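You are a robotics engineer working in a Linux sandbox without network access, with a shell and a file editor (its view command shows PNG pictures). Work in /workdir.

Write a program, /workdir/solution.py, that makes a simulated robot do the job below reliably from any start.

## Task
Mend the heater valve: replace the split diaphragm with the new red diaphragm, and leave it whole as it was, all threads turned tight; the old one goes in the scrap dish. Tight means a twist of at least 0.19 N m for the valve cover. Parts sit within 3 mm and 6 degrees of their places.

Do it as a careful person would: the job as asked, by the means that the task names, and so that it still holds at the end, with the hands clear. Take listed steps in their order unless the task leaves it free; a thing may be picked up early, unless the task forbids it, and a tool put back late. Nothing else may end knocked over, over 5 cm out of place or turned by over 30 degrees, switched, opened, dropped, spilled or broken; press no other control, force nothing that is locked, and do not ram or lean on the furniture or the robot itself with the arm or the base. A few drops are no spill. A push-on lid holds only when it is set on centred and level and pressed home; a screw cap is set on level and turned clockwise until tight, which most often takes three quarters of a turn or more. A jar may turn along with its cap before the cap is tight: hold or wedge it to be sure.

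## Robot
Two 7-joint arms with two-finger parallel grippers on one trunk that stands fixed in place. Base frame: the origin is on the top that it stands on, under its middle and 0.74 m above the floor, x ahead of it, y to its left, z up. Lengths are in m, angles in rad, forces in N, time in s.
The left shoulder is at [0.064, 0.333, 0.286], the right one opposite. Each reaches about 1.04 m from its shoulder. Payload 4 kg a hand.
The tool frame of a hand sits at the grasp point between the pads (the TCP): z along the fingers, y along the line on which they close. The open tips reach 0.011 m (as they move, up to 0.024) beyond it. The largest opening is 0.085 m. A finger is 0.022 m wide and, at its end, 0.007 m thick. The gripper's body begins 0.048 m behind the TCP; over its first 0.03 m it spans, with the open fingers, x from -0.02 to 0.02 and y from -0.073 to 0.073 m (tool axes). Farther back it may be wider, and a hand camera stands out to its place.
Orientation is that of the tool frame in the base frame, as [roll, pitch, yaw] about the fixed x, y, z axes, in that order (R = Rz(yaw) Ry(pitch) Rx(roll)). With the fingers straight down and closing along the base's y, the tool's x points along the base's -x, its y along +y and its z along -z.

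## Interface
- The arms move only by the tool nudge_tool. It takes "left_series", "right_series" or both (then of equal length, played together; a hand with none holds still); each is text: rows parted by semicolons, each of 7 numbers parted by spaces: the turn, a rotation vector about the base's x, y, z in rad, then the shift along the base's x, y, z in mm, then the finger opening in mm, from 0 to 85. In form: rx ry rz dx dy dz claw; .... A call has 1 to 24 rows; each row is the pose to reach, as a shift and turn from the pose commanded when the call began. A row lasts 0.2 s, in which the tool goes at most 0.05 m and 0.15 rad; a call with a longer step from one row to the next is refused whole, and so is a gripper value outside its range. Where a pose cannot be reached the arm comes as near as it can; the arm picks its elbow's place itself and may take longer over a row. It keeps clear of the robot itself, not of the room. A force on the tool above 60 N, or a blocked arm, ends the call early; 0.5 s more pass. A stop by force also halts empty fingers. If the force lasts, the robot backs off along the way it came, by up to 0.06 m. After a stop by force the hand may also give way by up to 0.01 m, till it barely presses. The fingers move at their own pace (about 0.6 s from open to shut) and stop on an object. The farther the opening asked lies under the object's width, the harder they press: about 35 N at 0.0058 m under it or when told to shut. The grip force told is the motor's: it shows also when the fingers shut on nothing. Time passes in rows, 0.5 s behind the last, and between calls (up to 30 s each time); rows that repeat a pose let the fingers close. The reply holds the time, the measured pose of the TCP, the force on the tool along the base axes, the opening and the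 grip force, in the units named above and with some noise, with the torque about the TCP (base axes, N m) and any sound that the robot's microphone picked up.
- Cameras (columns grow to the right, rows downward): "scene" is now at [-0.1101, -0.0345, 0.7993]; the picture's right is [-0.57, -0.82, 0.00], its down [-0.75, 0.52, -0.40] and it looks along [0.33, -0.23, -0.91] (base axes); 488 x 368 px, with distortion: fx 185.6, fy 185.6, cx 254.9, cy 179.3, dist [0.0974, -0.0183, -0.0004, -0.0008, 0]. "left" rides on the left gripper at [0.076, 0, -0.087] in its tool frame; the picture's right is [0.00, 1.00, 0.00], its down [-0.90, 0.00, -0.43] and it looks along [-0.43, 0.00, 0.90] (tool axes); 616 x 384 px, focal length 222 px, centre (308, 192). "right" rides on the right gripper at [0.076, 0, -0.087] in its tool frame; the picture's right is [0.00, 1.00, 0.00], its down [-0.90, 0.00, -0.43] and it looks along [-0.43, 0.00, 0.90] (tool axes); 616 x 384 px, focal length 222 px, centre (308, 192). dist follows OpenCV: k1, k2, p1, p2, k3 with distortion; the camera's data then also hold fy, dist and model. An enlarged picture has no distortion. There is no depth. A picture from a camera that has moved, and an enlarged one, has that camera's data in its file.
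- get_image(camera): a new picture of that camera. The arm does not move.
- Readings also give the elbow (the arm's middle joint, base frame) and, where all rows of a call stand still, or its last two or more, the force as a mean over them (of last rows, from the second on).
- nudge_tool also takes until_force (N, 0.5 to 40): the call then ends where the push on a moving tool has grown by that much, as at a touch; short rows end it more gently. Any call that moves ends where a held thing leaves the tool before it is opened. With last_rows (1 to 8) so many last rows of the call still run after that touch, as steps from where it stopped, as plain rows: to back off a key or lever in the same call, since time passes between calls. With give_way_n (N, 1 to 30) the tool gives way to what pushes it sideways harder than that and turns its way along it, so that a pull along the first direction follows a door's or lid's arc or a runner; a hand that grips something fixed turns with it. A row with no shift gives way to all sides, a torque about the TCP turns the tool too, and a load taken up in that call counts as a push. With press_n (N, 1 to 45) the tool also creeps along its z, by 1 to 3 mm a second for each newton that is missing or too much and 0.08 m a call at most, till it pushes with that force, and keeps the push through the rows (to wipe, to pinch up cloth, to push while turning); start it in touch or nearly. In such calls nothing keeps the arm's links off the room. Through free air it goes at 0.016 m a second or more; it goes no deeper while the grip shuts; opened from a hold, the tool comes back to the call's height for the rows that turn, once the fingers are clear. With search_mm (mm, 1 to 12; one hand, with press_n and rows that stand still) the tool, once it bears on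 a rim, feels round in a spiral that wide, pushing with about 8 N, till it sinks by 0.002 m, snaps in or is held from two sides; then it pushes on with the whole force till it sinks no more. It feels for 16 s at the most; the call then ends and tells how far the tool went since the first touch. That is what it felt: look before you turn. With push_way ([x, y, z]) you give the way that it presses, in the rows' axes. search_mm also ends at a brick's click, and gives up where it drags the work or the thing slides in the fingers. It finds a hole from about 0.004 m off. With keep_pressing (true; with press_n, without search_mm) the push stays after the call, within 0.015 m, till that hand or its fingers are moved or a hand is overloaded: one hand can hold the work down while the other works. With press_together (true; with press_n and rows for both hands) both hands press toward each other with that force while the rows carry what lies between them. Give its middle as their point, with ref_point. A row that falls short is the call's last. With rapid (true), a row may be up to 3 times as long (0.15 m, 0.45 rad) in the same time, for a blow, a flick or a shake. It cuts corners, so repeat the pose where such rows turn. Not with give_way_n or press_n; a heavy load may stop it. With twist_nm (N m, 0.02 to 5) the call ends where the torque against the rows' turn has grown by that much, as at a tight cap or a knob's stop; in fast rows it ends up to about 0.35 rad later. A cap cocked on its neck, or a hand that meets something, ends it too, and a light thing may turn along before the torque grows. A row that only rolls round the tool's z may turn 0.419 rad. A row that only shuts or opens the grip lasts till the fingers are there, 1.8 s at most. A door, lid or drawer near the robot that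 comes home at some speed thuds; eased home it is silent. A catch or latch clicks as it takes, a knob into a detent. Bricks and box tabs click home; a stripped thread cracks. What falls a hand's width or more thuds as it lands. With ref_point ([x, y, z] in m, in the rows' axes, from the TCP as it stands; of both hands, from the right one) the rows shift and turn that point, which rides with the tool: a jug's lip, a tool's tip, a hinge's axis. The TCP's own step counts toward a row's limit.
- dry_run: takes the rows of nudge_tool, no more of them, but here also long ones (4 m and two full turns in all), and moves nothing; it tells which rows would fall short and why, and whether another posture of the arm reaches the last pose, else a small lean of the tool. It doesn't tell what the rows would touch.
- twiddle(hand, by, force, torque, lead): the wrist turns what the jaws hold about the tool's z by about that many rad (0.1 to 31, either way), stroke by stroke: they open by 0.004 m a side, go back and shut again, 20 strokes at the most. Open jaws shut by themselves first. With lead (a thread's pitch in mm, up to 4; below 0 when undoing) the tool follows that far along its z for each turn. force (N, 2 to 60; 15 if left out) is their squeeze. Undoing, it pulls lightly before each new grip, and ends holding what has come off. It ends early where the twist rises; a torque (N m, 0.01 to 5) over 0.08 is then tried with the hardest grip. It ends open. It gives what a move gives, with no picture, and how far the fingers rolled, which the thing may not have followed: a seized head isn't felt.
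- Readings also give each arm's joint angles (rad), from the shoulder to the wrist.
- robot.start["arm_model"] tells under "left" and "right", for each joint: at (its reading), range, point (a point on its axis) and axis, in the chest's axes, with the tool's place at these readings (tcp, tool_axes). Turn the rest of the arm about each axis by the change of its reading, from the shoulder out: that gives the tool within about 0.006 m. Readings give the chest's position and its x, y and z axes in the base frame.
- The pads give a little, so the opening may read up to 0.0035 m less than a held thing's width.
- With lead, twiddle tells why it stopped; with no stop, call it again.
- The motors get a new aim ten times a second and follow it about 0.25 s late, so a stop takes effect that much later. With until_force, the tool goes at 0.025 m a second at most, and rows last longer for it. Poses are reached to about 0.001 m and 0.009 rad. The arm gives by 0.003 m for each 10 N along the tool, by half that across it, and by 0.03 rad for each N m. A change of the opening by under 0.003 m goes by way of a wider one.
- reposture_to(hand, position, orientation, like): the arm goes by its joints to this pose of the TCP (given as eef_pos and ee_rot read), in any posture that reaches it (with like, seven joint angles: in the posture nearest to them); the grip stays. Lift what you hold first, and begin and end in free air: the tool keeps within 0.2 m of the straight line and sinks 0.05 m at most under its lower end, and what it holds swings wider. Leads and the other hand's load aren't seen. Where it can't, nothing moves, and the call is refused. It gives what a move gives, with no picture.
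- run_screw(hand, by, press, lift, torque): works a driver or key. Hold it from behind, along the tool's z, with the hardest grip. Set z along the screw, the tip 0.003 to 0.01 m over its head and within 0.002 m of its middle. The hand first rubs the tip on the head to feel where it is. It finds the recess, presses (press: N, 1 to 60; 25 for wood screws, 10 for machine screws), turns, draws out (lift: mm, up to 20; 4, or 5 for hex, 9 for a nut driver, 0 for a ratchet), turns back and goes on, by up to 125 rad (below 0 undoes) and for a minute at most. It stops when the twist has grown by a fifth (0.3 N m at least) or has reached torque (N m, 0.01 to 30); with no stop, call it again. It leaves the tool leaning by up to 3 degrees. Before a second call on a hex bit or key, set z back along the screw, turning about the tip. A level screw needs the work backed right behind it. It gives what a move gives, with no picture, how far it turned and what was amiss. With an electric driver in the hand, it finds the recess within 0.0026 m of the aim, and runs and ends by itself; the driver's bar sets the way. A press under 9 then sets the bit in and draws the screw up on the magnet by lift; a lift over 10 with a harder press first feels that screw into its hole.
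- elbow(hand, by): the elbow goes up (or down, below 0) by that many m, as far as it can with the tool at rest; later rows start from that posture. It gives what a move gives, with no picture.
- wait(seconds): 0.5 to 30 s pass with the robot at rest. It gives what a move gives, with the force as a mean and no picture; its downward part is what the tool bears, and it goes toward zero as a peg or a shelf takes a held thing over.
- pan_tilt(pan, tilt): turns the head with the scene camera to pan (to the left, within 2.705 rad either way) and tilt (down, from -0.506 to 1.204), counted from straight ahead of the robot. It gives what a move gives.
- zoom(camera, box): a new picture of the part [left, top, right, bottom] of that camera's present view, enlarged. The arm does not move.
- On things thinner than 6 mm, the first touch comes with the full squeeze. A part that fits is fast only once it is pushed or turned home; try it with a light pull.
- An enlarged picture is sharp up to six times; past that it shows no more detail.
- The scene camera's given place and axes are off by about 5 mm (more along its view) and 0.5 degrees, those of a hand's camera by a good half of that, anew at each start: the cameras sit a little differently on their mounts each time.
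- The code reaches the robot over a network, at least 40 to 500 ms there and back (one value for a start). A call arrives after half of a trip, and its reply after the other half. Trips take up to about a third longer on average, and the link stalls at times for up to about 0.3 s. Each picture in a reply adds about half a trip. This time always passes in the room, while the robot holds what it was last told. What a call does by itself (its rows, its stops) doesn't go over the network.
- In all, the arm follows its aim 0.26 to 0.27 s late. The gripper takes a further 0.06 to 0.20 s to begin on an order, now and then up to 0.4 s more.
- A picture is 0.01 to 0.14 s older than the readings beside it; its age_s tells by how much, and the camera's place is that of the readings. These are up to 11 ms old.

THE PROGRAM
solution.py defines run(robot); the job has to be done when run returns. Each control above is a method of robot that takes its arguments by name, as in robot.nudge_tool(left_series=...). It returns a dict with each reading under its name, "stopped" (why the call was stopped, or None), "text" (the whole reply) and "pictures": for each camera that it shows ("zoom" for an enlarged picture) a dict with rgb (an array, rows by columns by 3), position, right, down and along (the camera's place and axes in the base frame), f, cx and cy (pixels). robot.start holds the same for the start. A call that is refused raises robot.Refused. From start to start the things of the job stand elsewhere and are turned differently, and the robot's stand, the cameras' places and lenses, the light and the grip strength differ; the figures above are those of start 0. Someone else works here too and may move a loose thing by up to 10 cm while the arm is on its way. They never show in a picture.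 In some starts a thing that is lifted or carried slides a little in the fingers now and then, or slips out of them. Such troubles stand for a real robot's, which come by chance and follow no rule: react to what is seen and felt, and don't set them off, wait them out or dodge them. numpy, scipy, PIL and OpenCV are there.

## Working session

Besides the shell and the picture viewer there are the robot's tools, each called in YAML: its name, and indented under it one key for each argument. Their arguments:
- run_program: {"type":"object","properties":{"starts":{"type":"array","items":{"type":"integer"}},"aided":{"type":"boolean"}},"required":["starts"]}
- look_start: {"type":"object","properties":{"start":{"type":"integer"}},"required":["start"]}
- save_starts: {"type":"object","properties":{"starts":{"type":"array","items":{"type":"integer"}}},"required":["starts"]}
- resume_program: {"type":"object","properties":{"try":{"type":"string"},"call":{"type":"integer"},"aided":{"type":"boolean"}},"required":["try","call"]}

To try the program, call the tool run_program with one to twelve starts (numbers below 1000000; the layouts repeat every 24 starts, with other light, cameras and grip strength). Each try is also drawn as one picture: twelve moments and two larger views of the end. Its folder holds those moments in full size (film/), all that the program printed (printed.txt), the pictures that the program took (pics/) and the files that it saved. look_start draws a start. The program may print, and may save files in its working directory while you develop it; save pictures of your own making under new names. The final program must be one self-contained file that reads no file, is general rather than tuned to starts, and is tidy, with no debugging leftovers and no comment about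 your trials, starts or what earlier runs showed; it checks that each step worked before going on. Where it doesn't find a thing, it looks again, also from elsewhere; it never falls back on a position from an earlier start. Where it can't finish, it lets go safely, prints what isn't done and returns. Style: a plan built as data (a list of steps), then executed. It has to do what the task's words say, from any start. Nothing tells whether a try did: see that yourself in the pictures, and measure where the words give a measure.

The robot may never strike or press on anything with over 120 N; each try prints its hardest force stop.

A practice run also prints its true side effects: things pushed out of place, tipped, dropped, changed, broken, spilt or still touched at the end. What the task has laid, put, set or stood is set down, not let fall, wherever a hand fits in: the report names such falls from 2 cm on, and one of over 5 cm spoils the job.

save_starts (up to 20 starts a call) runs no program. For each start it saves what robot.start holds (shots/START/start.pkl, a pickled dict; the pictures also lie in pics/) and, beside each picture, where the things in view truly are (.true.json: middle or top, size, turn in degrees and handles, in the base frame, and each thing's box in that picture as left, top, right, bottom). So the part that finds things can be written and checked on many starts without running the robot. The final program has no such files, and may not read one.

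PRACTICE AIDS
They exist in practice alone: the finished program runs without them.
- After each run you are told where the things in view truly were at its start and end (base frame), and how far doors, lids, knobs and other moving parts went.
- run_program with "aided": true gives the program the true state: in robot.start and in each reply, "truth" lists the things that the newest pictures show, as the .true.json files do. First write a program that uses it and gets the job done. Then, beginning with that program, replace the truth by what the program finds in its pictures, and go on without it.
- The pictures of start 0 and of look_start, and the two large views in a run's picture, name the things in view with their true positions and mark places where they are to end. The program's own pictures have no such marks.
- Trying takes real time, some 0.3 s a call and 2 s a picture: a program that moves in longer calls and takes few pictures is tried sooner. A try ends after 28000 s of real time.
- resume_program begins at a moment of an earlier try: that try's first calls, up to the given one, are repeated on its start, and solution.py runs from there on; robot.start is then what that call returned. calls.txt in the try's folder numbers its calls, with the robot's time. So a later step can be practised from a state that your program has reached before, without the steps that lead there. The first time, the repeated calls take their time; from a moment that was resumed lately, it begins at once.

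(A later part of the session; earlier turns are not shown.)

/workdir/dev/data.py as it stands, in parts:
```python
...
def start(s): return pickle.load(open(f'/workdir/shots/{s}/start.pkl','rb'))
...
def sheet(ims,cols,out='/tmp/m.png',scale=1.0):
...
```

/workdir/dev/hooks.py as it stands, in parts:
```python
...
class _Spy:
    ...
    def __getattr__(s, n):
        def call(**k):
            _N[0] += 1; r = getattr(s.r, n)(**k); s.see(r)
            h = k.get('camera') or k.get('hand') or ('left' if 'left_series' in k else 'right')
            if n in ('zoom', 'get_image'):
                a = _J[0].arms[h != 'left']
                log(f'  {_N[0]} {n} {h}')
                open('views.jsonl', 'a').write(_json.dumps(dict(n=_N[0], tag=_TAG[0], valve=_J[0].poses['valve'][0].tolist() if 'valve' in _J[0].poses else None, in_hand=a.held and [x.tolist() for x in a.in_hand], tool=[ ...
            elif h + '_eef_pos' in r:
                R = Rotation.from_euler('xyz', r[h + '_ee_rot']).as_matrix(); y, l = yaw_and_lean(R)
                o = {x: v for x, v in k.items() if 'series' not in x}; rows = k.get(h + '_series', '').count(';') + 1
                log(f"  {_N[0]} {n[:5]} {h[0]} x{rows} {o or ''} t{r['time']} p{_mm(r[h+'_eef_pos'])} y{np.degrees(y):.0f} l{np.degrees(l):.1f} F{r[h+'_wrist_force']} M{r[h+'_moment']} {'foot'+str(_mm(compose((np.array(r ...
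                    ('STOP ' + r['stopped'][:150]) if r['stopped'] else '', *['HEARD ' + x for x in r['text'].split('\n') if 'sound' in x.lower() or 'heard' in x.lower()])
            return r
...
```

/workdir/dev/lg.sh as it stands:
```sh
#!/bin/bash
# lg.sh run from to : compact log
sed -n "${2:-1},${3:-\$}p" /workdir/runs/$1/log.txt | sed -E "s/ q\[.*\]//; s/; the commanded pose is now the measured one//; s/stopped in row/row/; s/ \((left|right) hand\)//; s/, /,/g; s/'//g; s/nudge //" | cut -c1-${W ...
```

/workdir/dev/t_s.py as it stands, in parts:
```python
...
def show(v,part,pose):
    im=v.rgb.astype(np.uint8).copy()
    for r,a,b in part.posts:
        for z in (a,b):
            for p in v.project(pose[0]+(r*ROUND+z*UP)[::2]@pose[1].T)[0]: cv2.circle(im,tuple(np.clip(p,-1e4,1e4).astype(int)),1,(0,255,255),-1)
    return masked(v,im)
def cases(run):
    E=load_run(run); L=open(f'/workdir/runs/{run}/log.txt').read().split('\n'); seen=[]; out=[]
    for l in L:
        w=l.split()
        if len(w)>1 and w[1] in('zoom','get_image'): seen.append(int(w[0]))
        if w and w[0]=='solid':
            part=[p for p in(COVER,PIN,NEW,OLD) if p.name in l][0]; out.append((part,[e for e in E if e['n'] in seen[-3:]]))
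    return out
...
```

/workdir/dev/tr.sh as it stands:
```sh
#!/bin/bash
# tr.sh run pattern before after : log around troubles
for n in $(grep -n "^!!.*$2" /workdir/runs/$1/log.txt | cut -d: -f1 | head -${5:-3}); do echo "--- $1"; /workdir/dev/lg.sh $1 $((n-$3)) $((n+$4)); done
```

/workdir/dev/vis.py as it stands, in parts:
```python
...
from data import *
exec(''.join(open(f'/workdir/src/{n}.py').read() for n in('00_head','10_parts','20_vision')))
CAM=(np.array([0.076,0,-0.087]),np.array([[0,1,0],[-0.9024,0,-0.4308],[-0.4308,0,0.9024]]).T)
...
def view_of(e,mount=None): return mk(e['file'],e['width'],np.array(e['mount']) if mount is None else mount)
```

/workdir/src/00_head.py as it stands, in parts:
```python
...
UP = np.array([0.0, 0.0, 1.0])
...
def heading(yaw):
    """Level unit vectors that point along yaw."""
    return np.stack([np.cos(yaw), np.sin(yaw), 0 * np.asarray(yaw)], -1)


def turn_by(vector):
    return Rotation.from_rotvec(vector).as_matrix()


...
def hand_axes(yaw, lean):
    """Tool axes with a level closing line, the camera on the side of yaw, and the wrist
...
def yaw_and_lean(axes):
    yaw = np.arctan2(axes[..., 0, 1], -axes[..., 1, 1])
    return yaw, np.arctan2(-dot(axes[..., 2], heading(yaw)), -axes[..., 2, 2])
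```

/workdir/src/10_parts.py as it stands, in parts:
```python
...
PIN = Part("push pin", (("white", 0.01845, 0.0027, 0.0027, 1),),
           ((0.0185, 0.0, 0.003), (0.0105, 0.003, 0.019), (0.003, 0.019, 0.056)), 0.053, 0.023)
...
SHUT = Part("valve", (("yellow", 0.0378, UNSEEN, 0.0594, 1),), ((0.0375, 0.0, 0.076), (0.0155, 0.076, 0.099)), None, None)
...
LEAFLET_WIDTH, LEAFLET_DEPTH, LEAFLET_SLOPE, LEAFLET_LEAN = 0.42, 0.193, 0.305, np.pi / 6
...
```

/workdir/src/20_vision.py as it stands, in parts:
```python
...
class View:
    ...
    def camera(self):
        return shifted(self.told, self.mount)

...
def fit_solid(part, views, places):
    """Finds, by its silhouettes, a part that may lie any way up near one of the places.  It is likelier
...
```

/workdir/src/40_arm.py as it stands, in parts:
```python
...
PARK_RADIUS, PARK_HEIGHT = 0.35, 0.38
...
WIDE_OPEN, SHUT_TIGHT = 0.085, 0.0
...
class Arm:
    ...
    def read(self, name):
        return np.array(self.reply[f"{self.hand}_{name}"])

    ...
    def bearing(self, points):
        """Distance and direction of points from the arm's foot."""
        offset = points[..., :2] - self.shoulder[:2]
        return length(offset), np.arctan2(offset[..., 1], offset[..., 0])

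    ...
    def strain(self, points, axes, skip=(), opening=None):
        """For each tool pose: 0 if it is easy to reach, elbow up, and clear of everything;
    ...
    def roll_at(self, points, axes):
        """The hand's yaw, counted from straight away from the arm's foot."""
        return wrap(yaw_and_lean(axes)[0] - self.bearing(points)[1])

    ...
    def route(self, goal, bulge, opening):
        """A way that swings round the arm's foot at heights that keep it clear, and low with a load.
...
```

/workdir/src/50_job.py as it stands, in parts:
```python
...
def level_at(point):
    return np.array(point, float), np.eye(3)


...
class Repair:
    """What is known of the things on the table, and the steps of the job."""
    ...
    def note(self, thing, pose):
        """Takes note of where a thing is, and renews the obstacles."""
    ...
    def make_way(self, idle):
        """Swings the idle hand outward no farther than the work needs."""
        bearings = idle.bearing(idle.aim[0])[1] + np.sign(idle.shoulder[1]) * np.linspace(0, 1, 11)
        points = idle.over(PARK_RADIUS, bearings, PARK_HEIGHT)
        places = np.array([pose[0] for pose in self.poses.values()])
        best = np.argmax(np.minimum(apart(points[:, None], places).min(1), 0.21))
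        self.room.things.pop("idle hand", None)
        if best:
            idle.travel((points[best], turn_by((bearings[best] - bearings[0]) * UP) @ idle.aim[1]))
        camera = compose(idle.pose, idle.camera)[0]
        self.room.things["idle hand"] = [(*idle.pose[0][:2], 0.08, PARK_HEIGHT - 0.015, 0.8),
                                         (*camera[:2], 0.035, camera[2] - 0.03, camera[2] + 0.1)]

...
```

run_program:
  starts: [50,55,58,52]
  aided: true

```text
start 50: the program ran to its end; ended at 427 s after 224 calls; force stops 0; side effects: none; picture: runs/021_start50/film.png
truly, at the start (base frame, m): heater valve middle [0.263, -0.206, 0.028], turned -38.0 degrees; red diaphragm middle [0.077, -0.153, 0.017], turned -125.0 degrees; valve cover middle [0.263, -0.206, 0.072], turned -38.0 degrees; scrap top [0.462, -0.15, 0.004], turned -3.0 degrees; heater valve leaflet middle [0.338, 0.103, 0.133], turned -7.0 degrees; scrap dish middle [0.462, -0.15, 0.01], turned -3.0 degrees
truly, at the end (base frame, m): heater valve middle [0.263, -0.206, 0.028], turned -37.0 degrees; red diaphragm middle [0.077, -0.153, 0.017], turned -125.0 degrees; push pin middle [0.246, -0.067, 0.028], turned -14.0 degrees; valve cover middle [0.307, -0.353, 0.027], turned -143.0 degrees; split diaphragm middle [0.263, -0.207, 0.059], turned -37.0 degrees; scrap top [0.462, -0.15, 0.004], turned -3.0 degrees; heater valve leaflet middle [0.338, 0.103, 0.133], turned -7.0 degrees; repair mat middle [0.06, -0.15, 0.004], turned -1.0 degrees; scrap dish middle [0.462, -0.15, 0.01], turned -3.0 degrees
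tip valve cover: DEV tipped valve cover
tip valve cover: there is nothing under the valve cover
put the push pin aside: the valve cover sat askew in the fingers
tip push pin: there is no clear way
tip push pin: there is no clear way
tip push pin: there is no clear way
tip push pin: there is no clear way
tip push pin: there is no clear way
tip push pin: there is no clear way
tip push pin: there is no clear way
tip push pin: there is no clear way
Not done: tip push pin; tip red diaphragm

start 55: the program ran to its end; ended at 494 s after 221 calls; force stops 0; side effects: none; picture: runs/021_start55/film.png
truly, at the start (base frame, m): heater valve middle [0.338, -0.289, 0.028], turned -31.0 degrees; red diaphragm middle [0.251, -0.198, 0.015], turned 76.0 degrees; push pin middle [0.338, -0.289, 0.081], turned -31.0 degrees; valve cover middle [0.338, -0.289, 0.072], turned -31.0 degrees; scrap top [0.408, -0.471, 0.004], turned -42.0 degrees; heater valve leaflet middle [0.423, -0.078, 0.133], turned -51.0 degrees; scrap dish middle [0.408, -0.471, 0.01], turned -42.0 degrees
truly, at the end (base frame, m): heater valve middle [0.337, -0.29, 0.028], turned -31.0 degrees; red diaphragm middle [0.251, -0.198, 0.015], turned 76.0 degrees; push pin middle [0.337, -0.29, 0.081], turned -31.0 degrees; valve cover middle [0.544, -0.56, 0.027], turned -82.0 degrees; split diaphragm middle [0.337, -0.29, 0.059], turned -31.0 degrees; scrap dish middle [0.408, -0.471, 0.01], turned -42.0 degrees; heater valve leaflet middle [0.423, -0.078, 0.133], turned -51.0 degrees
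tip valve cover: DEV tipped valve cover
tip valve cover: there is nothing under the valve cover
put the push pin aside: there is nothing under the valve cover
put the push pin aside: there is nothing under the valve cover
put the push pin aside: there is nothing under the valve cover
put the push pin aside: there is nothing under the valve cover
put the push pin aside: there is nothing under the valve cover
put the push pin aside: there is nothing under the valve cover
put the push pin aside: there is nothing under the valve cover
put the push pin aside: there is nothing under the valve cover
Not done: put the push pin aside; tip push pin; tip red diaphragm

start 58: the program ran to its end; ended at 405 s after 176 calls; force stops 0; side effects: none; picture: runs/021_start58/film.png
truly, at the start (base frame, m): heater valve middle [0.286, 0.266, 0.028], turned -173.0 degrees; red diaphragm middle [0.247, 0.064, 0.009], turned -65.0 degrees; push pin middle [0.286, 0.266, 0.081], turned -173.0 degrees; valve cover middle [0.286, 0.266, 0.072], turned -173.0 degrees; scrap top [0.131, 0.139, 0.004], turned 171.0 degrees; heater valve leaflet middle [0.323, -0.098, 0.133], turned 177.0 degrees; repair mat middle [0.575, 0.171, 0.004], turned 151.0 degrees; scrap dish middle [0.131, 0.139, 0.01], turned 171.0 degrees
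truly, at the end (base frame, m): heater valve middle [0.286, 0.266, 0.028], turned -173.0 degrees; red diaphragm middle [0.247, 0.064, 0.009], turned -65.0 degrees; push pin middle [0.287, 0.266, 0.081], turned -173.0 degrees; valve cover middle [0.366, 0.088, 0.027], turned -72.0 degrees; split diaphragm middle [0.286, 0.266, 0.059], turned -173.0 degrees; scrap top [0.131, 0.139, 0.004], turned 171.0 degrees; heater valve leaflet middle [0.323, -0.098, 0.133], turned 177.0 degrees; repair mat middle [0.575, 0.171, 0.004], turned 151.0 degrees; scrap dish middle [0.131, 0.139, 0.01], turned 171.0 degrees
tip valve cover: DEV tipped valve cover
tip valve cover: there is no clear way
tip valve cover: there is no clear way
tip valve cover: there is no clear way
tip valve cover: there is no clear way
tip valve cover: there is no clear way
tip valve cover: there is no clear way
tip valve cover: there is no clear way
Not done: tip valve cover; put the push pin aside; tip push pin; tip red diaphragm

start 52: the program ran to its end; ended at 537 s after 272 calls; force stops 0; side effects: none; picture: runs/021_start52/film.png
truly, at the start (base frame, m): heater valve middle [0.183, 0.26, 0.028], turned -172.0 degrees; red diaphragm middle [0.277, 0.514, 0.017], turned -70.0 degrees; valve cover middle [0.183, 0.26, 0.072], turned -172.0 degrees; scrap top [0.066, 0.116, 0.004], turned -135.0 degrees; heater valve leaflet middle [0.323, 0.081, 0.133], turned -133.0 degrees; repair mat middle [0.3, 0.501, 0.004], turned -104.0 degrees; scrap dish middle [0.066, 0.116, 0.01], turned -135.0 degrees
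truly, at the end (base frame, m): heater valve middle [0.184, 0.261, 0.028], turned -171.0 degrees; red diaphragm middle [0.367, 0.507, 0.018], turned 37.0 degrees; push pin middle [0.482, 0.378, 0.011], turned -95.0 degrees; valve cover middle [0.309, 0.332, 0.027], turned 149.0 degrees; split diaphragm middle [0.183, 0.261, 0.059], turned -172.0 degrees; scrap top [0.066, 0.116, 0.004], turned -135.0 degrees; repair mat middle [0.3, 0.501, 0.004], turned -104.0 degrees; heater valve leaflet middle [0.323, 0.082, 0.133], turned -133.0 degrees
tip valve cover: DEV tipped valve cover
tip push pin: DEV tipped push pin
tip red diaphragm: DEV tipped red diaphragm
The valve is mended.
```

```bash
cd /workdir; for s in 50 55 58 52; do echo "--- $s"; grep -E '^!!|solid' runs/021_start$s/log.txt | sed -E "s/, /,/g; s/'//g" | cut -c1-200 | uniq | head -24; done
```

```text
--- 50
!! Trouble(DEV tipped valve cover) [_tip]
    solid valve cover n5 s0.89 at[538.3,-275.7,38.8] axis[ 0.25 -0.84 -0.49] tilt119 mid[545.1,-298.3,25.6] T[0.546,-0.299,0.027] 121 2s
    solid valve cover n1 s0.90 at[539.4,-275.7,39.7] axis[ 0.23 -0.84 -0.5 ] tilt120 mid[545.6,-298.3,26.2] T[0.546,-0.299,0.027] 121 2s
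!! Trouble(there is nothing under the valve cover) [_tip,find_again,stand_up,put_down_by_touch,g,lower]
    solid valve cover n6 s0.62 at[264.8,-199.4,47.3] axis[ 0.51 -0.52 -0.69] tilt133 mid[278.6,-213.5,28.8] T[0.307,-0.353,0.027] 0 2s
    solid valve cover n1 s0.59 at[260.7,-204.2,52.5] axis[ 0.44 -0.34 -0.83] tilt146 mid[272.7,-213.3,30.0] T[0.307,-0.353,0.027] 0 2s
!! Trouble(the valve cover sat askew in the fingers) [put_aside,set_down,check_hold]
    solid push pin n12 s0.35 at[89.3,-276.9,33.0] axis[-0.82 -0.14 -0.56] tilt124 mid[66.3,-280.8,17.5] T[0.263,-0.206,0.081] 0 2s
!! Trouble(there is no clear way) [_tip,close_on,travel]
!! Trouble(there is no clear way) [_tip,find_again,survey,circle,travel]
--- 55
!! Trouble(DEV tipped valve cover) [_tip]
    solid valve cover n4 s0.92 at[572.6,-390.4,40.3] axis[-0.23 -0.82 -0.52] tilt121 mid[566.5,-412.6,26.3] T[0.567,-0.414,0.027] 120 2s
    solid valve cover n1 s0.94 at[572.4,-390.9,40.9] axis[-0.22 -0.83 -0.51] tilt121 mid[566.5,-413.4,27.1] T[0.567,-0.414,0.027] 120 2s
!! Trouble(there is nothing under the valve cover) [_tip,find_again,stand_up,put_down_by_touch,g,lower]
    solid valve cover n4 s0.95 at[543.5,-558.7,-0.5] axis[ 0. -0.  1.] tilt0 mid[543.5,-558.7,26.5] T[0.544,-0.56,0.027] 0 2s
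    solid valve cover n1 s0.93 at[543.7,-559.4,-0.5] axis[-0.01 -0.    1.  ] tilt1 mid[543.4,-559.4,26.5] T[0.544,-0.56,0.027] 0 2s
!! Trouble(there is nothing under the valve cover) [put_aside,set_down,check_hold,put_down_by_touch,g,lower]
--- 58
!! Trouble(DEV tipped valve cover) [_tip]
    solid valve cover n12 s0.90 at[628.1,370.5,38.6] axis[ 0.15 -0.88 -0.46] tilt117 mid[632.1,346.8,26.2] T[0.631,0.346,0.027] 118 2s
    solid valve cover n1 s0.91 at[628.0,369.8,39.1] axis[ 0.16 -0.88 -0.45] tilt117 mid[632.2,346.1,27.0] T[0.631,0.346,0.027] 118 1s
!! Trouble(there is no clear way) [_tip,find_again,survey,circle,travel]
--- 52
!! Trouble(DEV tipped valve cover) [_tip]
    solid valve cover n2 s0.79 at[511.0,471.5,38.7] axis[ 0.35 -0.8  -0.48] tilt119 mid[520.3,449.8,25.7] T[0.52,0.449,0.027] 121 2s
    solid valve cover n1 s0.83 at[510.6,471.1,39.8] axis[ 0.36 -0.79 -0.5 ] tilt120 mid[520.5,449.9,26.3] T[0.52,0.449,0.027] 121 2s
    solid valve cover n12 s0.82 at[308.2,331.5,-0.8] axis[ 0. -0.  1.] tilt0 mid[308.2,331.5,26.2] T[0.309,0.332,0.027] 0 2s
    solid valve cover n1 s0.83 at[308.8,332.1,-0.8] axis[0.   0.01 1.  ] tilt0 mid[308.9,332.2,26.2] T[0.309,0.332,0.027] 0 2s
!! Trouble(DEV tipped push pin) [_tip]
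    solid push pin n12 s0.60 at[480.0,351.8,20.1] axis[ 0.08  0.95 -0.3 ] tilt108 mid[482.3,378.4,11.7] T[0.482,0.378,0.011] 107 2s
    solid push pin n1 s0.51 at[480.0,351.8,19.4] axis[ 0.08  0.95 -0.3 ] tilt107 mid[482.2,378.4,11.0] T[0.482,0.378,0.011] 107 2s
!! Trouble(DEV tipped red diaphragm) [_tip]
    solid red diaphragm n2 s0.84 at[198.0,428.8,23.5] axis[ 0.67  0.2  -0.71] tilt135 mid[204.0,430.6,17.1] T[0.203,0.43,0.018] 135 1s
    solid red diaphragm n1 s0.90 at[196.4,428.9,23.5] axis[ 0.68  0.19 -0.71] tilt135 mid[202.5,430.6,17.1] T[0.203,0.43,0.018] 135 1s
    solid red diaphragm n3 s0.87 at[370.6,509.5,25.4] axis[-0.49 -0.17 -0.85] tilt149 mid[366.2,508.0,17.7] T[0.367,0.507,0.018] 152 2s
    solid red diaphragm n1 s0.94 at[368.1,508.3,21.3] axis[0.46 0.17 0.87] tilt29 mid[372.3,509.8,29.1] T[0.367,0.507,0.018] 152 1s
```

```bash
cd /workdir; W=190 dev/tr.sh 021_start55 "nothing under" 12 3 2; W=190 dev/tr.sh 021_start50 "nothing under" 5 2 1
```

```text
--- 021_start55
  113 r x16  t250.2 p[572.4,-403.3,112.3] y-105 l42.9 F[0.1,0.4,-0.5] M[-0.01,-0.03,-0.01]  w0.0853 g0.0 
  114 r x1  t251.0 p[569.6,-400.2,111.3] y-105 l42.9 F[-0.4,-0.5,-0.2] M[0.05,-0.02,-0.01]  w0.0853 g0.0 
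  115 r x18 {until_force: 5} t255.2 p[568.6,-400.5,40.4] y-104 l42.9 F[-0.2,0.3,1.0] M[0.02,-0.03,0.04]  w0.0853 g0.1 
  116 r x2  t256.9 p[568.8,-400.6,41.7] y-104 l42.9 F[0.5,1.0,2.5] M[0.01,0.0,0.02]  w0.0748 g22.2 
  117 r x6 {until_force: 9} t258.7 p[568.9,-399.5,52.9] y-104 l42.9 F[-0.1,0.2,-0.4] M[-0.02,-0.02,0.01]  w0.0748 g21.9 
  118 r x1  t259.5 p[568.9,-399.5,52.7] y-105 l43.0 F[0.7,-0.2,-1.9] M[0.04,-0.02,0.02] foot[577.4,-366.9,52.4] w0.0748 g22.2 
  119 get_image right
    free_place valve cover -> [ 0.55  -0.562  0.   ] 0.7s
  120 r x16  t264.3 p[552.7,-557.0,68.0] y-128 l-54.5 F[-0.9,0.3,-0.8] M[0.0,0.0,0.01] foot[549.8,-560.7,34.6] w0.0748 g21.7 
  121 r x1  t265.1 p[552.4,-558.7,69.9] y-128 l-54.4 F[0.2,-0.5,-1.8] M[0.02,-0.02,0.03] foot[549.6,-562.4,36.5] w0.0748 g22.0 
  122 r x24 {until_force: 3} t270.5 p[552.9,-557.8,22.9] y-128 l-54.7 F[-0.8,0.0,0.8] M[-0.05,0.06,-0.03] foot[549.9,-561.6,-10.4] w0.0748 g22.1 
  123 r x2 {until_force: 3} t271.5 p[552.3,-558.1,18.3] y-127 l-54.6 F[-0.5,0.1,-0.4] M[0.0,0.01,0.01] foot[549.4,-561.9,-15.0] w0.0745 g21.8 
!! Trouble(there is nothing under the valve cover) [_tip,find_again,stand_up,put_down_by_touch,g,lower]
  124 r x5  t273.1 p[551.6,-558.7,69.5] y-128 l-54.4 F[0.4,0.5,-3.6] M[0.03,-0.02,-0.03] foot[548.8,-562.4,36.1] w0.0745 g21.6 
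== tip valve cover
  125 r x20  t277.9 p[520.3,-499.3,184.1] y-116 l28.5 F[0.0,0.4,0.4] M[0.01,0.0,-0.01] foot[534.4,-470.0,175.3] w0.0852 g0.1 
--- 021_start55
    fit valve cover hand q0.00 at[273.3,-445.1,24.5] tilt14.6 err[-270.7,114.9,24.5] T0 inhand[-40.6,-0.0,20.9] a-68.8
    fit valve cover hand q0.00 at[274.6,-444.3,18.7] tilt14.6 err[-269.4,115.7,18.7] T0 inhand[-46.1,-0.0,23.0] a-68.8
    fit valve cover hand q0.00 at[269.4,-447.3,41.9] tilt14.6 err[-274.6,112.7,41.9] T0 inhand[-23.8,0.0,14.3] a-68.8
  150 get_image right
    free_place valve cover -> [ 0.646 -0.418  0.   ] 0.6s
  151 r x24  t338.5 p[425.3,-494.7,262.6] y-95 l-54.4 F[0.1,0.3,-0.1] M[-0.01,0.02,0.0] foot[424.9,-499.3,229.2] w0.0852 g0.1 
  152 r x24  t344.8 p[585.5,-491.6,442.5] y-17 l-54.3 F[-0.6,-0.1,0.2] M[0.02,0.05,0.02] foot[589.9,-493.0,409.1] w0.0852 g0.2 
  153 r x24  t350.5 p[625.7,-462.7,172.0] y24 l-54.5 F[-0.5,0.2,0.0] M[0.05,0.02,0.01] foot[630.1,-460.9,138.6] w0.0852 g0.1 
  154 r x13  t353.7 p[645.4,-423.3,70.6] y67 l-54.5 F[-1.3,-0.8,-0.1] M[-0.02,-0.01,0.0] foot[647.3,-419.0,37.2] w0.0852 g0.2 
  155 r x1  t354.5 p[644.3,-422.3,69.8] y67 l-54.3 F[-1.4,0.0,0.2] M[0.01,0.03,0.01] foot[645.9,-418.0,36.4] w0.0852 g0.1 
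  156 r x24 {until_force: 3} t359.9 p[645.1,-422.5,22.5] y67 l-54.4 F[-0.1,0.7,0.0] M[0.0,-0.04,-0.02] foot[646.7,-418.1,-10.9] w0.0852 g0.0 
  157 r x2 {until_force: 3} t360.9 p[644.0,-422.4,17.6] y67 l-54.4 F[0.5,-0.7,-0.4] M[-0.01,0.03,0.04] foot[645.6,-418.0,-15.8] w0.0852 g0.0 
!! Trouble(there is nothing under the valve cover) [put_aside,set_down,check_hold,put_down_by_touch,g,lower]
  158 r x5  t362.5 p[644.1,-422.5,69.4] y67 l-54.3 F[-1.1,0.2,-0.7] M[-0.03,0.0,0.0] foot[645.8,-418.2,36.0] w0.0852 g0.1 
== put the push pin aside
  159 get_image right
--- 021_start50
  127 r x24  t272.2 p[328.2,-334.0,59.7] y37 l43.2 F[0.6,0.8,-2.8] M[0.02,-0.02,-0.02] foot[324.9,-336.4,25.5] w0.0743 g34.1 
  128 r x1  t273.0 p[327.8,-334.6,74.1] y38 l43.1 F[0.3,0.0,-2.1] M[0.02,0.01,0.01] foot[324.6,-337.0,39.9] w0.0743 g33.5 
  129 r x1  t273.9 p[329.7,-335.7,73.6] y38 l43.2 F[0.6,-0.1,-1.5] M[-0.03,0.01,-0.01] foot[326.4,-338.1,39.4] w0.0743 g33.6 
  130 r x24 {until_force: 3} t279.3 p[329.2,-335.6,26.5] y37 l43.2 F[-0.5,-0.1,-2.2] M[0.03,0.0,0.03] foot[326.0,-338.1,-7.7] w0.0743 g34.6 
  131 r x4 {until_force: 3} t280.7 p[329.2,-334.7,19.9] y37 l43.2 F[-0.5,-0.3,-1.6] M[0.01,-0.04,0.03] foot[326.0,-337.2,-14.3] w0.0743 g33.1 
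!! Trouble(there is nothing under the valve cover) [_tip,find_again,stand_up,put_down_by_touch,g,lower]
  132 r x5  t282.4 p[330.4,-335.5,72.9] y37 l43.1 F[-0.2,0.1,-1.8] M[0.0,0.0,-0.05] foot[327.2,-338.0,38.7] w0.0743 g33.3 
== tip valve cover
```

```bash
cd /workdir; W=190 dev/tr.sh 021_start58 "no clear" 9 4 1; W=190 dev/tr.sh 021_start50 "no clear" 7 4 2; cd dev; python t_s.py 021_start52 >/dev/null; python - <<'E'
from t_s import *
ims=[]
for part,es in cases('021_start52')[4:]:
    if es[-1]['file'].find('zoom')<0: continue
    vs=[view_of(e) for e in es]; T=es[-1]['T'][part.name]
    pose,s=fit_solid(part,vs,[np.array(T['centre'])*[1,1,0]])
    ims+=[show(v,part,pose) for v in vs]
    if part is PIN: ims+=[np.repeat((255*v.shades['white']).astype(np.uint8)[...,None],3,2) for v in vs]
sheet(ims,3,scale=0.7)
E
```

```text
--- 021_start58
  130 l x1  t314.1 p[376.1,113.4,74.4] y60 l42.9 F[-0.1,0.7,-1.6] M[0.0,-0.03,0.02] foot[374.2,110.0,40.2] w0.0741 g35.1 
  131 l x24 {until_force: 3} t318.5 p[376.6,113.7,42.9] y60 l42.9 F[-0.8,-0.9,0.1] M[0.03,-0.02,0.01] foot[374.7,110.3,8.7] w0.0741 g35.6 STOP row 18: the force on the tool changed by as muc
    lower -0.015 -> 0.00867571339388433 0.0s
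  132 l x2  t319.9 p[376.6,113.7,42.9] y60 l42.9 F[-0.3,-0.4,-0.6] M[-0.01,-0.02,-0.02]  w0.0854 g0.0 
  133 l x5  t321.7 p[376.1,113.1,91.6] y60 l42.8 F[0.4,0.1,-0.4] M[0.03,0.0,-0.01]  w0.0854 g0.1 
  134 l x9  t324.6 p[407.8,228.0,180.0] y74 l28.8 F[0.7,1.2,-1.1] M[0.0,-0.04,-0.03]  w0.0854 g0.1 
  135 get_image left
  136 l x16  t329.4 p[459.3,51.9,191.2] y-35 l23.3 F[0.8,0.5,0.1] M[0.01,0.01,0.02]  w0.0854 g0.0 
  137 get_image left
!! Trouble(there is no clear way) [_tip,find_again,survey,circle,travel]
  138 l x2  t331.3 p[459.5,52.1,191.2] y-35 l23.2 F[0.1,-0.6,1.0] M[-0.01,0.0,-0.01]  w0.0854 g0.0 
  139 l x1  t332.4 p[459.5,52.1,191.2] y-35 l23.2 F[-0.3,-0.1,-0.1] M[0.01,-0.01,0.0]  w0.0854 g0.0 
== tip valve cover
  140 l x16  t336.6 p[407.6,226.6,181.2] y74 l28.6 F[0.4,0.2,-0.1] M[0.02,0.01,-0.01]  w0.0854 g0.0 
--- 021_start50
    lower -0.012 -> 0.0009979302900199188 0.0s
  188 r x2  t392.8 p[244.6,-65.7,46.8] y135 l-1.6 F[0.0,-0.8,-0.4] M[-0.01,0.01,-0.03]  w0.0282 g0.1 
  189 r x7  t394.9 p[244.4,-67.7,108.6] y135 l-1.6 F[-0.8,-0.6,-0.2] M[-0.01,0.03,0.03]  w0.0282 g0.2 
== tip push pin
  190 r x6  t396.8 p[240.1,-61.8,111.8] y143 l34.2 F[0.7,-0.1,0.0] M[-0.03,0.0,0.01]  w0.0282 g0.1 
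  191 zoom right
    fit push pin  q0.85 at[246.5,-66.4,-1.0] tilt2.7 err[0.5,0.6,-1.0] T0 
!! Trouble(there is no clear way) [_tip,close_on,travel]
  192 r x2  t398.6 p[239.9,-61.7,111.5] y143 l34.1 F[-0.3,-0.6,0.5] M[0.02,0.01,-0.01]  w0.0528 g0.0 
  193 r x6  t400.5 p[239.0,-60.6,169.7] y143 l34.1 F[0.2,0.1,0.0] M[-0.06,-0.01,0.03]  w0.0528 g0.1 
== tip push pin
  194 r x6  t402.4 p[188.6,-49.4,207.4] y164 l11.2 F[0.1,-0.8,0.4] M[-0.01,-0.01,-0.02]  w0.0851 g0.1 
--- 021_start50
!! Trouble(there is no clear way) [_tip,close_on,travel]
  192 r x2  t398.6 p[239.9,-61.7,111.5] y143 l34.1 F[-0.3,-0.6,0.5] M[0.02,0.01,-0.01]  w0.0528 g0.0 
  193 r x6  t400.5 p[239.0,-60.6,169.7] y143 l34.1 F[0.2,0.1,0.0] M[-0.06,-0.01,0.03]  w0.0528 g0.1 
== tip push pin
  194 r x6  t402.4 p[188.6,-49.4,207.4] y164 l11.2 F[0.1,-0.8,0.4] M[-0.01,-0.01,-0.02]  w0.0851 g0.1 
  195 r x1  t403.2 p[186.2,-49.0,208.4] y164 l11.6 F[0.3,-0.2,-1.0] M[0.0,0.01,0.01]  w0.0851 g0.1 
  196 get_image right
!! Trouble(there is no clear way) [_tip,find_again,survey,circle,travel]
  197 r x2  t404.7 p[186.2,-48.9,208.4] y164 l11.6 F[-0.7,-0.3,0.6] M[-0.01,-0.03,0.03]  w0.0851 g0.0 
  198 r x1  t405.5 p[186.2,-48.9,208.4] y164 l11.6 F[-0.2,-0.8,-0.7] M[0.02,0.01,-0.02]  w0.0851 g0.1 
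== tip push pin
  199 r x1  t406.4 p[186.2,-48.9,208.4] y164 l11.6 F[0.3,0.4,-0.2] M[0.0,0.01,0.01]  w0.0851 g0.1 
```

View /tmp/m.png

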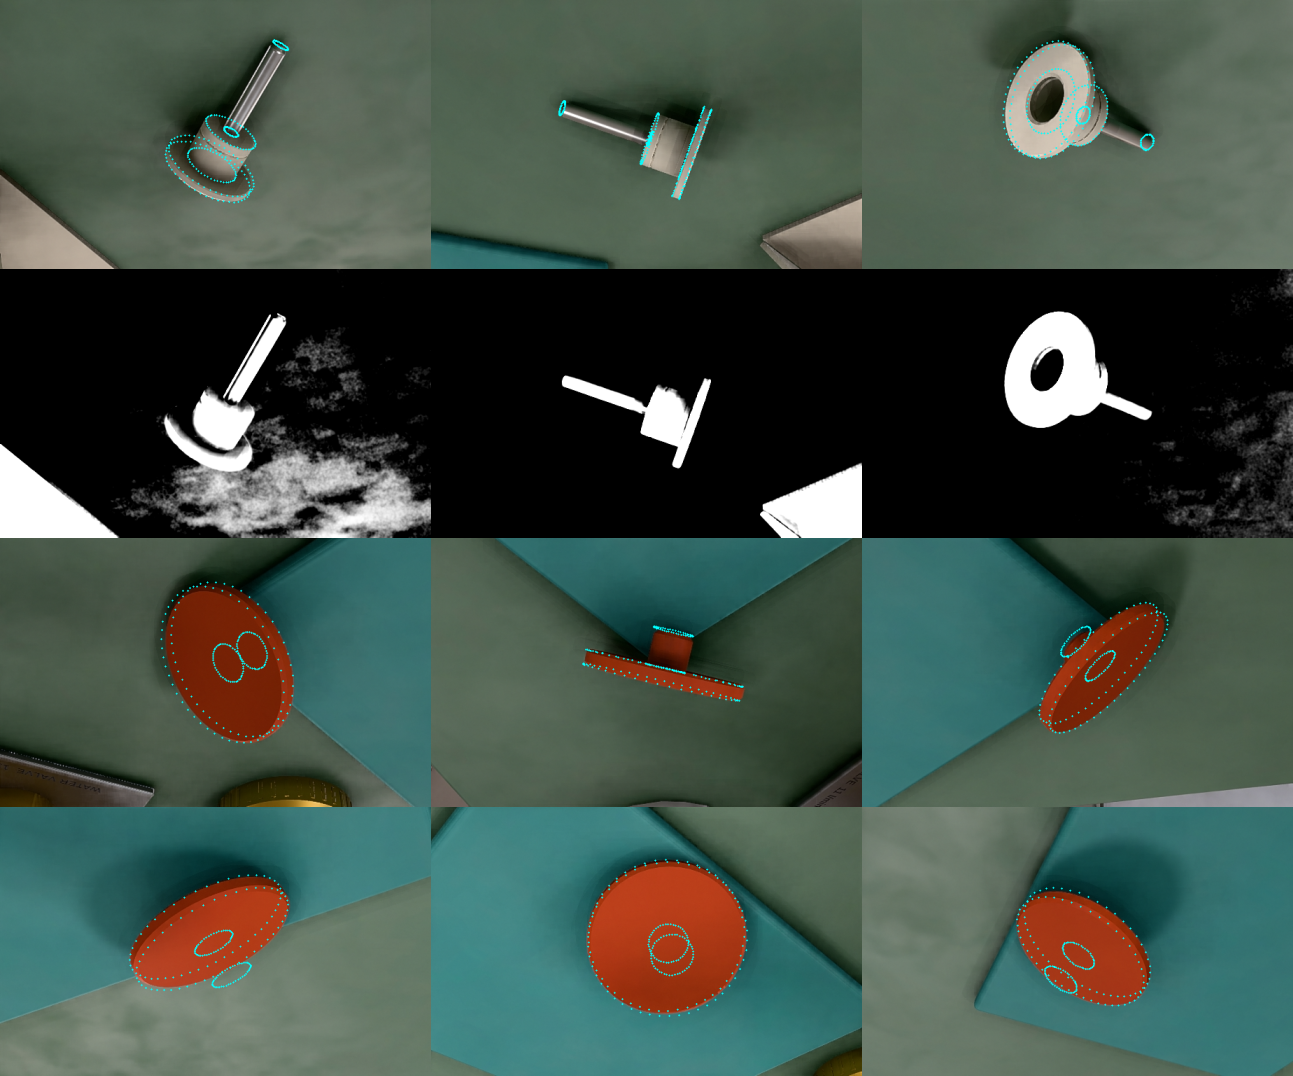

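```bash
cd /workdir; ls shots | tr '\n' ' '; grep -E 'nudge l' runs/021_start50/log.txt | tail -1 | cut -c1-90;  grep -E 'nudge r' runs/021_start58/log.txt | tail -1 | cut -c1-90; cat dev/t_circ.py
```

```text
0 1 10 11 12 13 14 15 16 17 18 19 2 20 21 22 23 3 4 5 6 7 8 9   9 nudge l x13  t14.0 p[360.1, 148.6, 380.4] y54 l0.0 F[-0.9, 0.2, 0.5] M[-0.03, -0.01, 0
  13 nudge r x13  t24.9 p[353.1, -138.8, 380.0] y-53 l0.0 F[-0.2, -0.3, 0.5] M[-0.01, 0.02
from vis import *
E=load_run('015_start36')
def circle(tag,name,shade,edges,base,posts,c0=None,fixc=False,same_r=True):
    es=[e for e in E if e['tag']==tag]; vs=[view_of(e) for e in es]
    c=np.array(es[0]['T'][name]['centre'])*[1,1,0]+base*UP if c0 is None else np.array(c0)
    G=np.array(edges,float)
    for reach in (0.004,0.002,0.0012,0.001):
        O=[]
        for k,g in enumerate(G):
            p=Part('x',((shade if isinstance(shade,str) else shade[k],*g),),posts,0,0)
            for v in vs:
                o=v.outline(p,(c,I3),reach)
                if len(o.local): O.append((k,v,o,(np.abs(o.local[:,2]-g[1])<1e-9) if np.isfinite(g[1]) else np.zeros(len(o.local),bool)))
        def res(x,raw=False):
            cc=c+np.append(x[:2],0)*1e-3*(not fixc); g=G[:,:3]+x[2:].reshape(-1,3)*1e-3; out=[]
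            for k,v,o,near in O:
                L=unit(o.local*[1,1,0])*g[k,0]+np.where(near,g[k,1],g[k,1] if G[k,1]==G[k,2] else g[k,2])[:,None]*UP
                out.append(v.misfit(o._replace(local=L),(cc,I3))/0.00015)
            if raw: return out
            e=np.concatenate(out); return np.concatenate([np.sign(e)*np.sqrt(np.log1p(e*e)),x/10])
        r=least_squares(res,np.zeros(2+3*len(G))); x=r.x; raw=res(x,True)
        c=c+np.append(x[:2],0)*1e-3*(not fixc); eq=G[:,1]==G[:,2]; G[:,:3]+=x[2:].reshape(-1,3)*1e-3; G[eq,2]=G[eq,1]
    sd=np.sqrt(np.diag(np.linalg.inv(r.jac.T@r.jac)))
    print(tag,'centre',(c*1e3).round(2),'truth',es[0]['T'][name]['centre'])
    for k,g in enumerate(G):
        e=np.concatenate([a for a,o in zip(raw,O) if o[0]==k])*0.15
        print('   ',(g[:3]*1e3).round(2),'sd',sd[2+3*k:5+3*k].round(2),'n',len(e),'med',np.median(np.abs(e)).round(3),'out',(np.abs(e)>0.5).mean().round(2))
    return c,G,vs
N=np.nan
if __name__=='__main__':
    print(E[10]['valve'])
    circle('valve empty','heater valve','brass',[(0.034,N,0.0555,1),(0.021,0.05,0.05,-1)],0,((0.001,0,0.001),))
    circle('valve old','heater valve','brass',[(0.034,N,0.0555,1),(0.0295,0.056,0.054,-1)],0,((0.007,0.056,0.068),))
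    circle('valve pin','heater valve',['brass','brass','white'],[(0.034,N,0.0555,1),(0.0295,0.056,0.054,-1),(0.018,0.053,0.055,1)],0,((0.012,0.056,0.075),))
    circle('valve red','heater valve',['brass','brass','red'],[(0.034,N,0.0555,1),(0.0295,0.056,0.054,-1),(0.0285,0.056,0.054,1)],0,((0.007,0.056,0.068),))
    circle('pin','push pin','white',[(0.018,0.0,0.002,1)],0,((0.012,0.003,0.022),))
    circle('red','red diaphragm','red',[(0.0285,0.0,0.004,1)],0.008,NEW.posts)
    circle('old','split diaphragm','black',[(0.0285,0.0,0.004,1)],0.004,NEW.posts)
    circle('cover','valve cover','brass',COVER.edges,0.0,COVER.posts)
```

```bash
cd /workdir; cat > dev/fake.py <<'E'
import pickle,numpy as np
exec(''.join(open(f'/workdir/src/{n}.py').read() for n in('00_head','10_parts','20_vision','40_arm','50_job')))
np.set_printoptions(precision=3,suppress=True,linewidth=200)
class Fake:
    def __init__(s,n): s.start=pickle.load(open(f'/workdir/shots/{n%24}/start.pkl','rb'))
def leaf(mid,deg):
    R=turn_by(np.radians(deg)*UP); return R
def setup(n,hand,idle,iyaw,leafmid,leafdeg,valve):
    J=Repair(Fake(n)); J.arm=J.arms[hand=='right']
    best=None
    for k in range(4):
        R=turn_by(np.radians(leafdeg+90*k)*UP); p=np.array([*leafmid,0])-R@[0,LEAFLET_DEPTH/2,0]
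        d=np.array([*valve,0])-p
        if best is None or -(d@R[:,1])>best[0]: best=(-(d@R[:,1]),p,R)
    J.room.leaflet=best[1:]; J.note(SHUT,level_at([*valve,0]))
    cam=np.array(idle)+0.076*heading(np.radians(iyaw))+0.087*UP
    J.room.things['idle hand']=[(*idle[:2],0.08,PARK_HEIGHT-0.015,0.8),(*cam[:2],0.035,cam[2]-0.03,cam[2]+0.1)]
    return J
def put(J,p,y,l):
    a=J.arm; a.aim=(np.array(p),hand_axes(np.radians(y),np.radians(l))); r=a.roll_at(*a.aim)
    a.reply=dict(a.reply); a.reply[a.hand+'_joint angles']=[0]*6+[-r*a.roll_sign]
if __name__=='__main__':
    for J,p,place,rolls in ((setup(58,'left',[0.353,-0.139,0.38],-53,[0.323,-0.098],177,[0.286,0.266]),([0.4595,0.052,0.191],-35,23),[0.374,0.11,0],[-1.9]),
        (setup(50,'right',[0.36,0.149,0.38],54,[0.338,0.103],-7,[0.263,-0.206]),([0.186,-0.049,0.208],164,11.6),[0.246,-0.066,0],[0])):
        put(J,*p); arm=J.arm; place=np.array(place)
        swing, lean = (grid.ravel() for grid in np.meshgrid(np.linspace(-0.9, 0.9, 7), np.linspace(-0.2, 0.5, 8)))
        axes = hand_axes(arm.bearing(place)[1] + rolls[0] + swing, lean)
        points = place - axes @ (arm.camera[0] + 0.32 * np.array([-0.3, 0, 0.95]))
        st=arm.strain(points, axes, opening=WIDE_OPEN); best = np.argmin(st + 0.3 * np.abs(swing) - 0.5 * lean)
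        print(points[best],np.degrees(yaw_and_lean(axes[best])),st[best])
        for b in (-0.1,-0.05,0,0.05,0.1):
            c,P,A=arm.route((points[best],axes[best]),b,0.085); s=arm.strain(P,A,opening=0.085); print(b,round(c,1),s.max().round(2),P[s.argmax()],s[0],s[-1])
E
python dev/fake.py
```

```text
[0.277 0.039 0.181] [-143.899   28.648] 0.0
-0.1 573.9 3.69 [0.319 0.098 0.191] 0.0 0.0
-0.05 2254.9 6.58 [0.334 0.069 0.191] 0.0 0.0
0 4740.3 9.69 [0.36  0.034 0.191] 0.0 0.0
0.05 6280.6 12.53 [ 0.38  -0.     0.191] 0.0 0.0
0.1 4994.9 10.88 [ 0.391 -0.029  0.205] 0.0 0.0
[ 0.359 -0.022  0.181] [20.501 28.648] 0.0
-0.1 391.5 3.27 [ 0.283 -0.065  0.208] 0.0 0.0
-0.05 1363.2 5.29 [ 0.29  -0.048  0.208] 0.0 0.0
0 3601.3 7.89 [ 0.303 -0.021  0.208] 0.0 0.0
0.05 7167.2 10.97 [0.321 0.014 0.208] 0.0 0.0
0.1 8557.3 11.28 [0.341 0.054 0.208] 0.0 0.0
```

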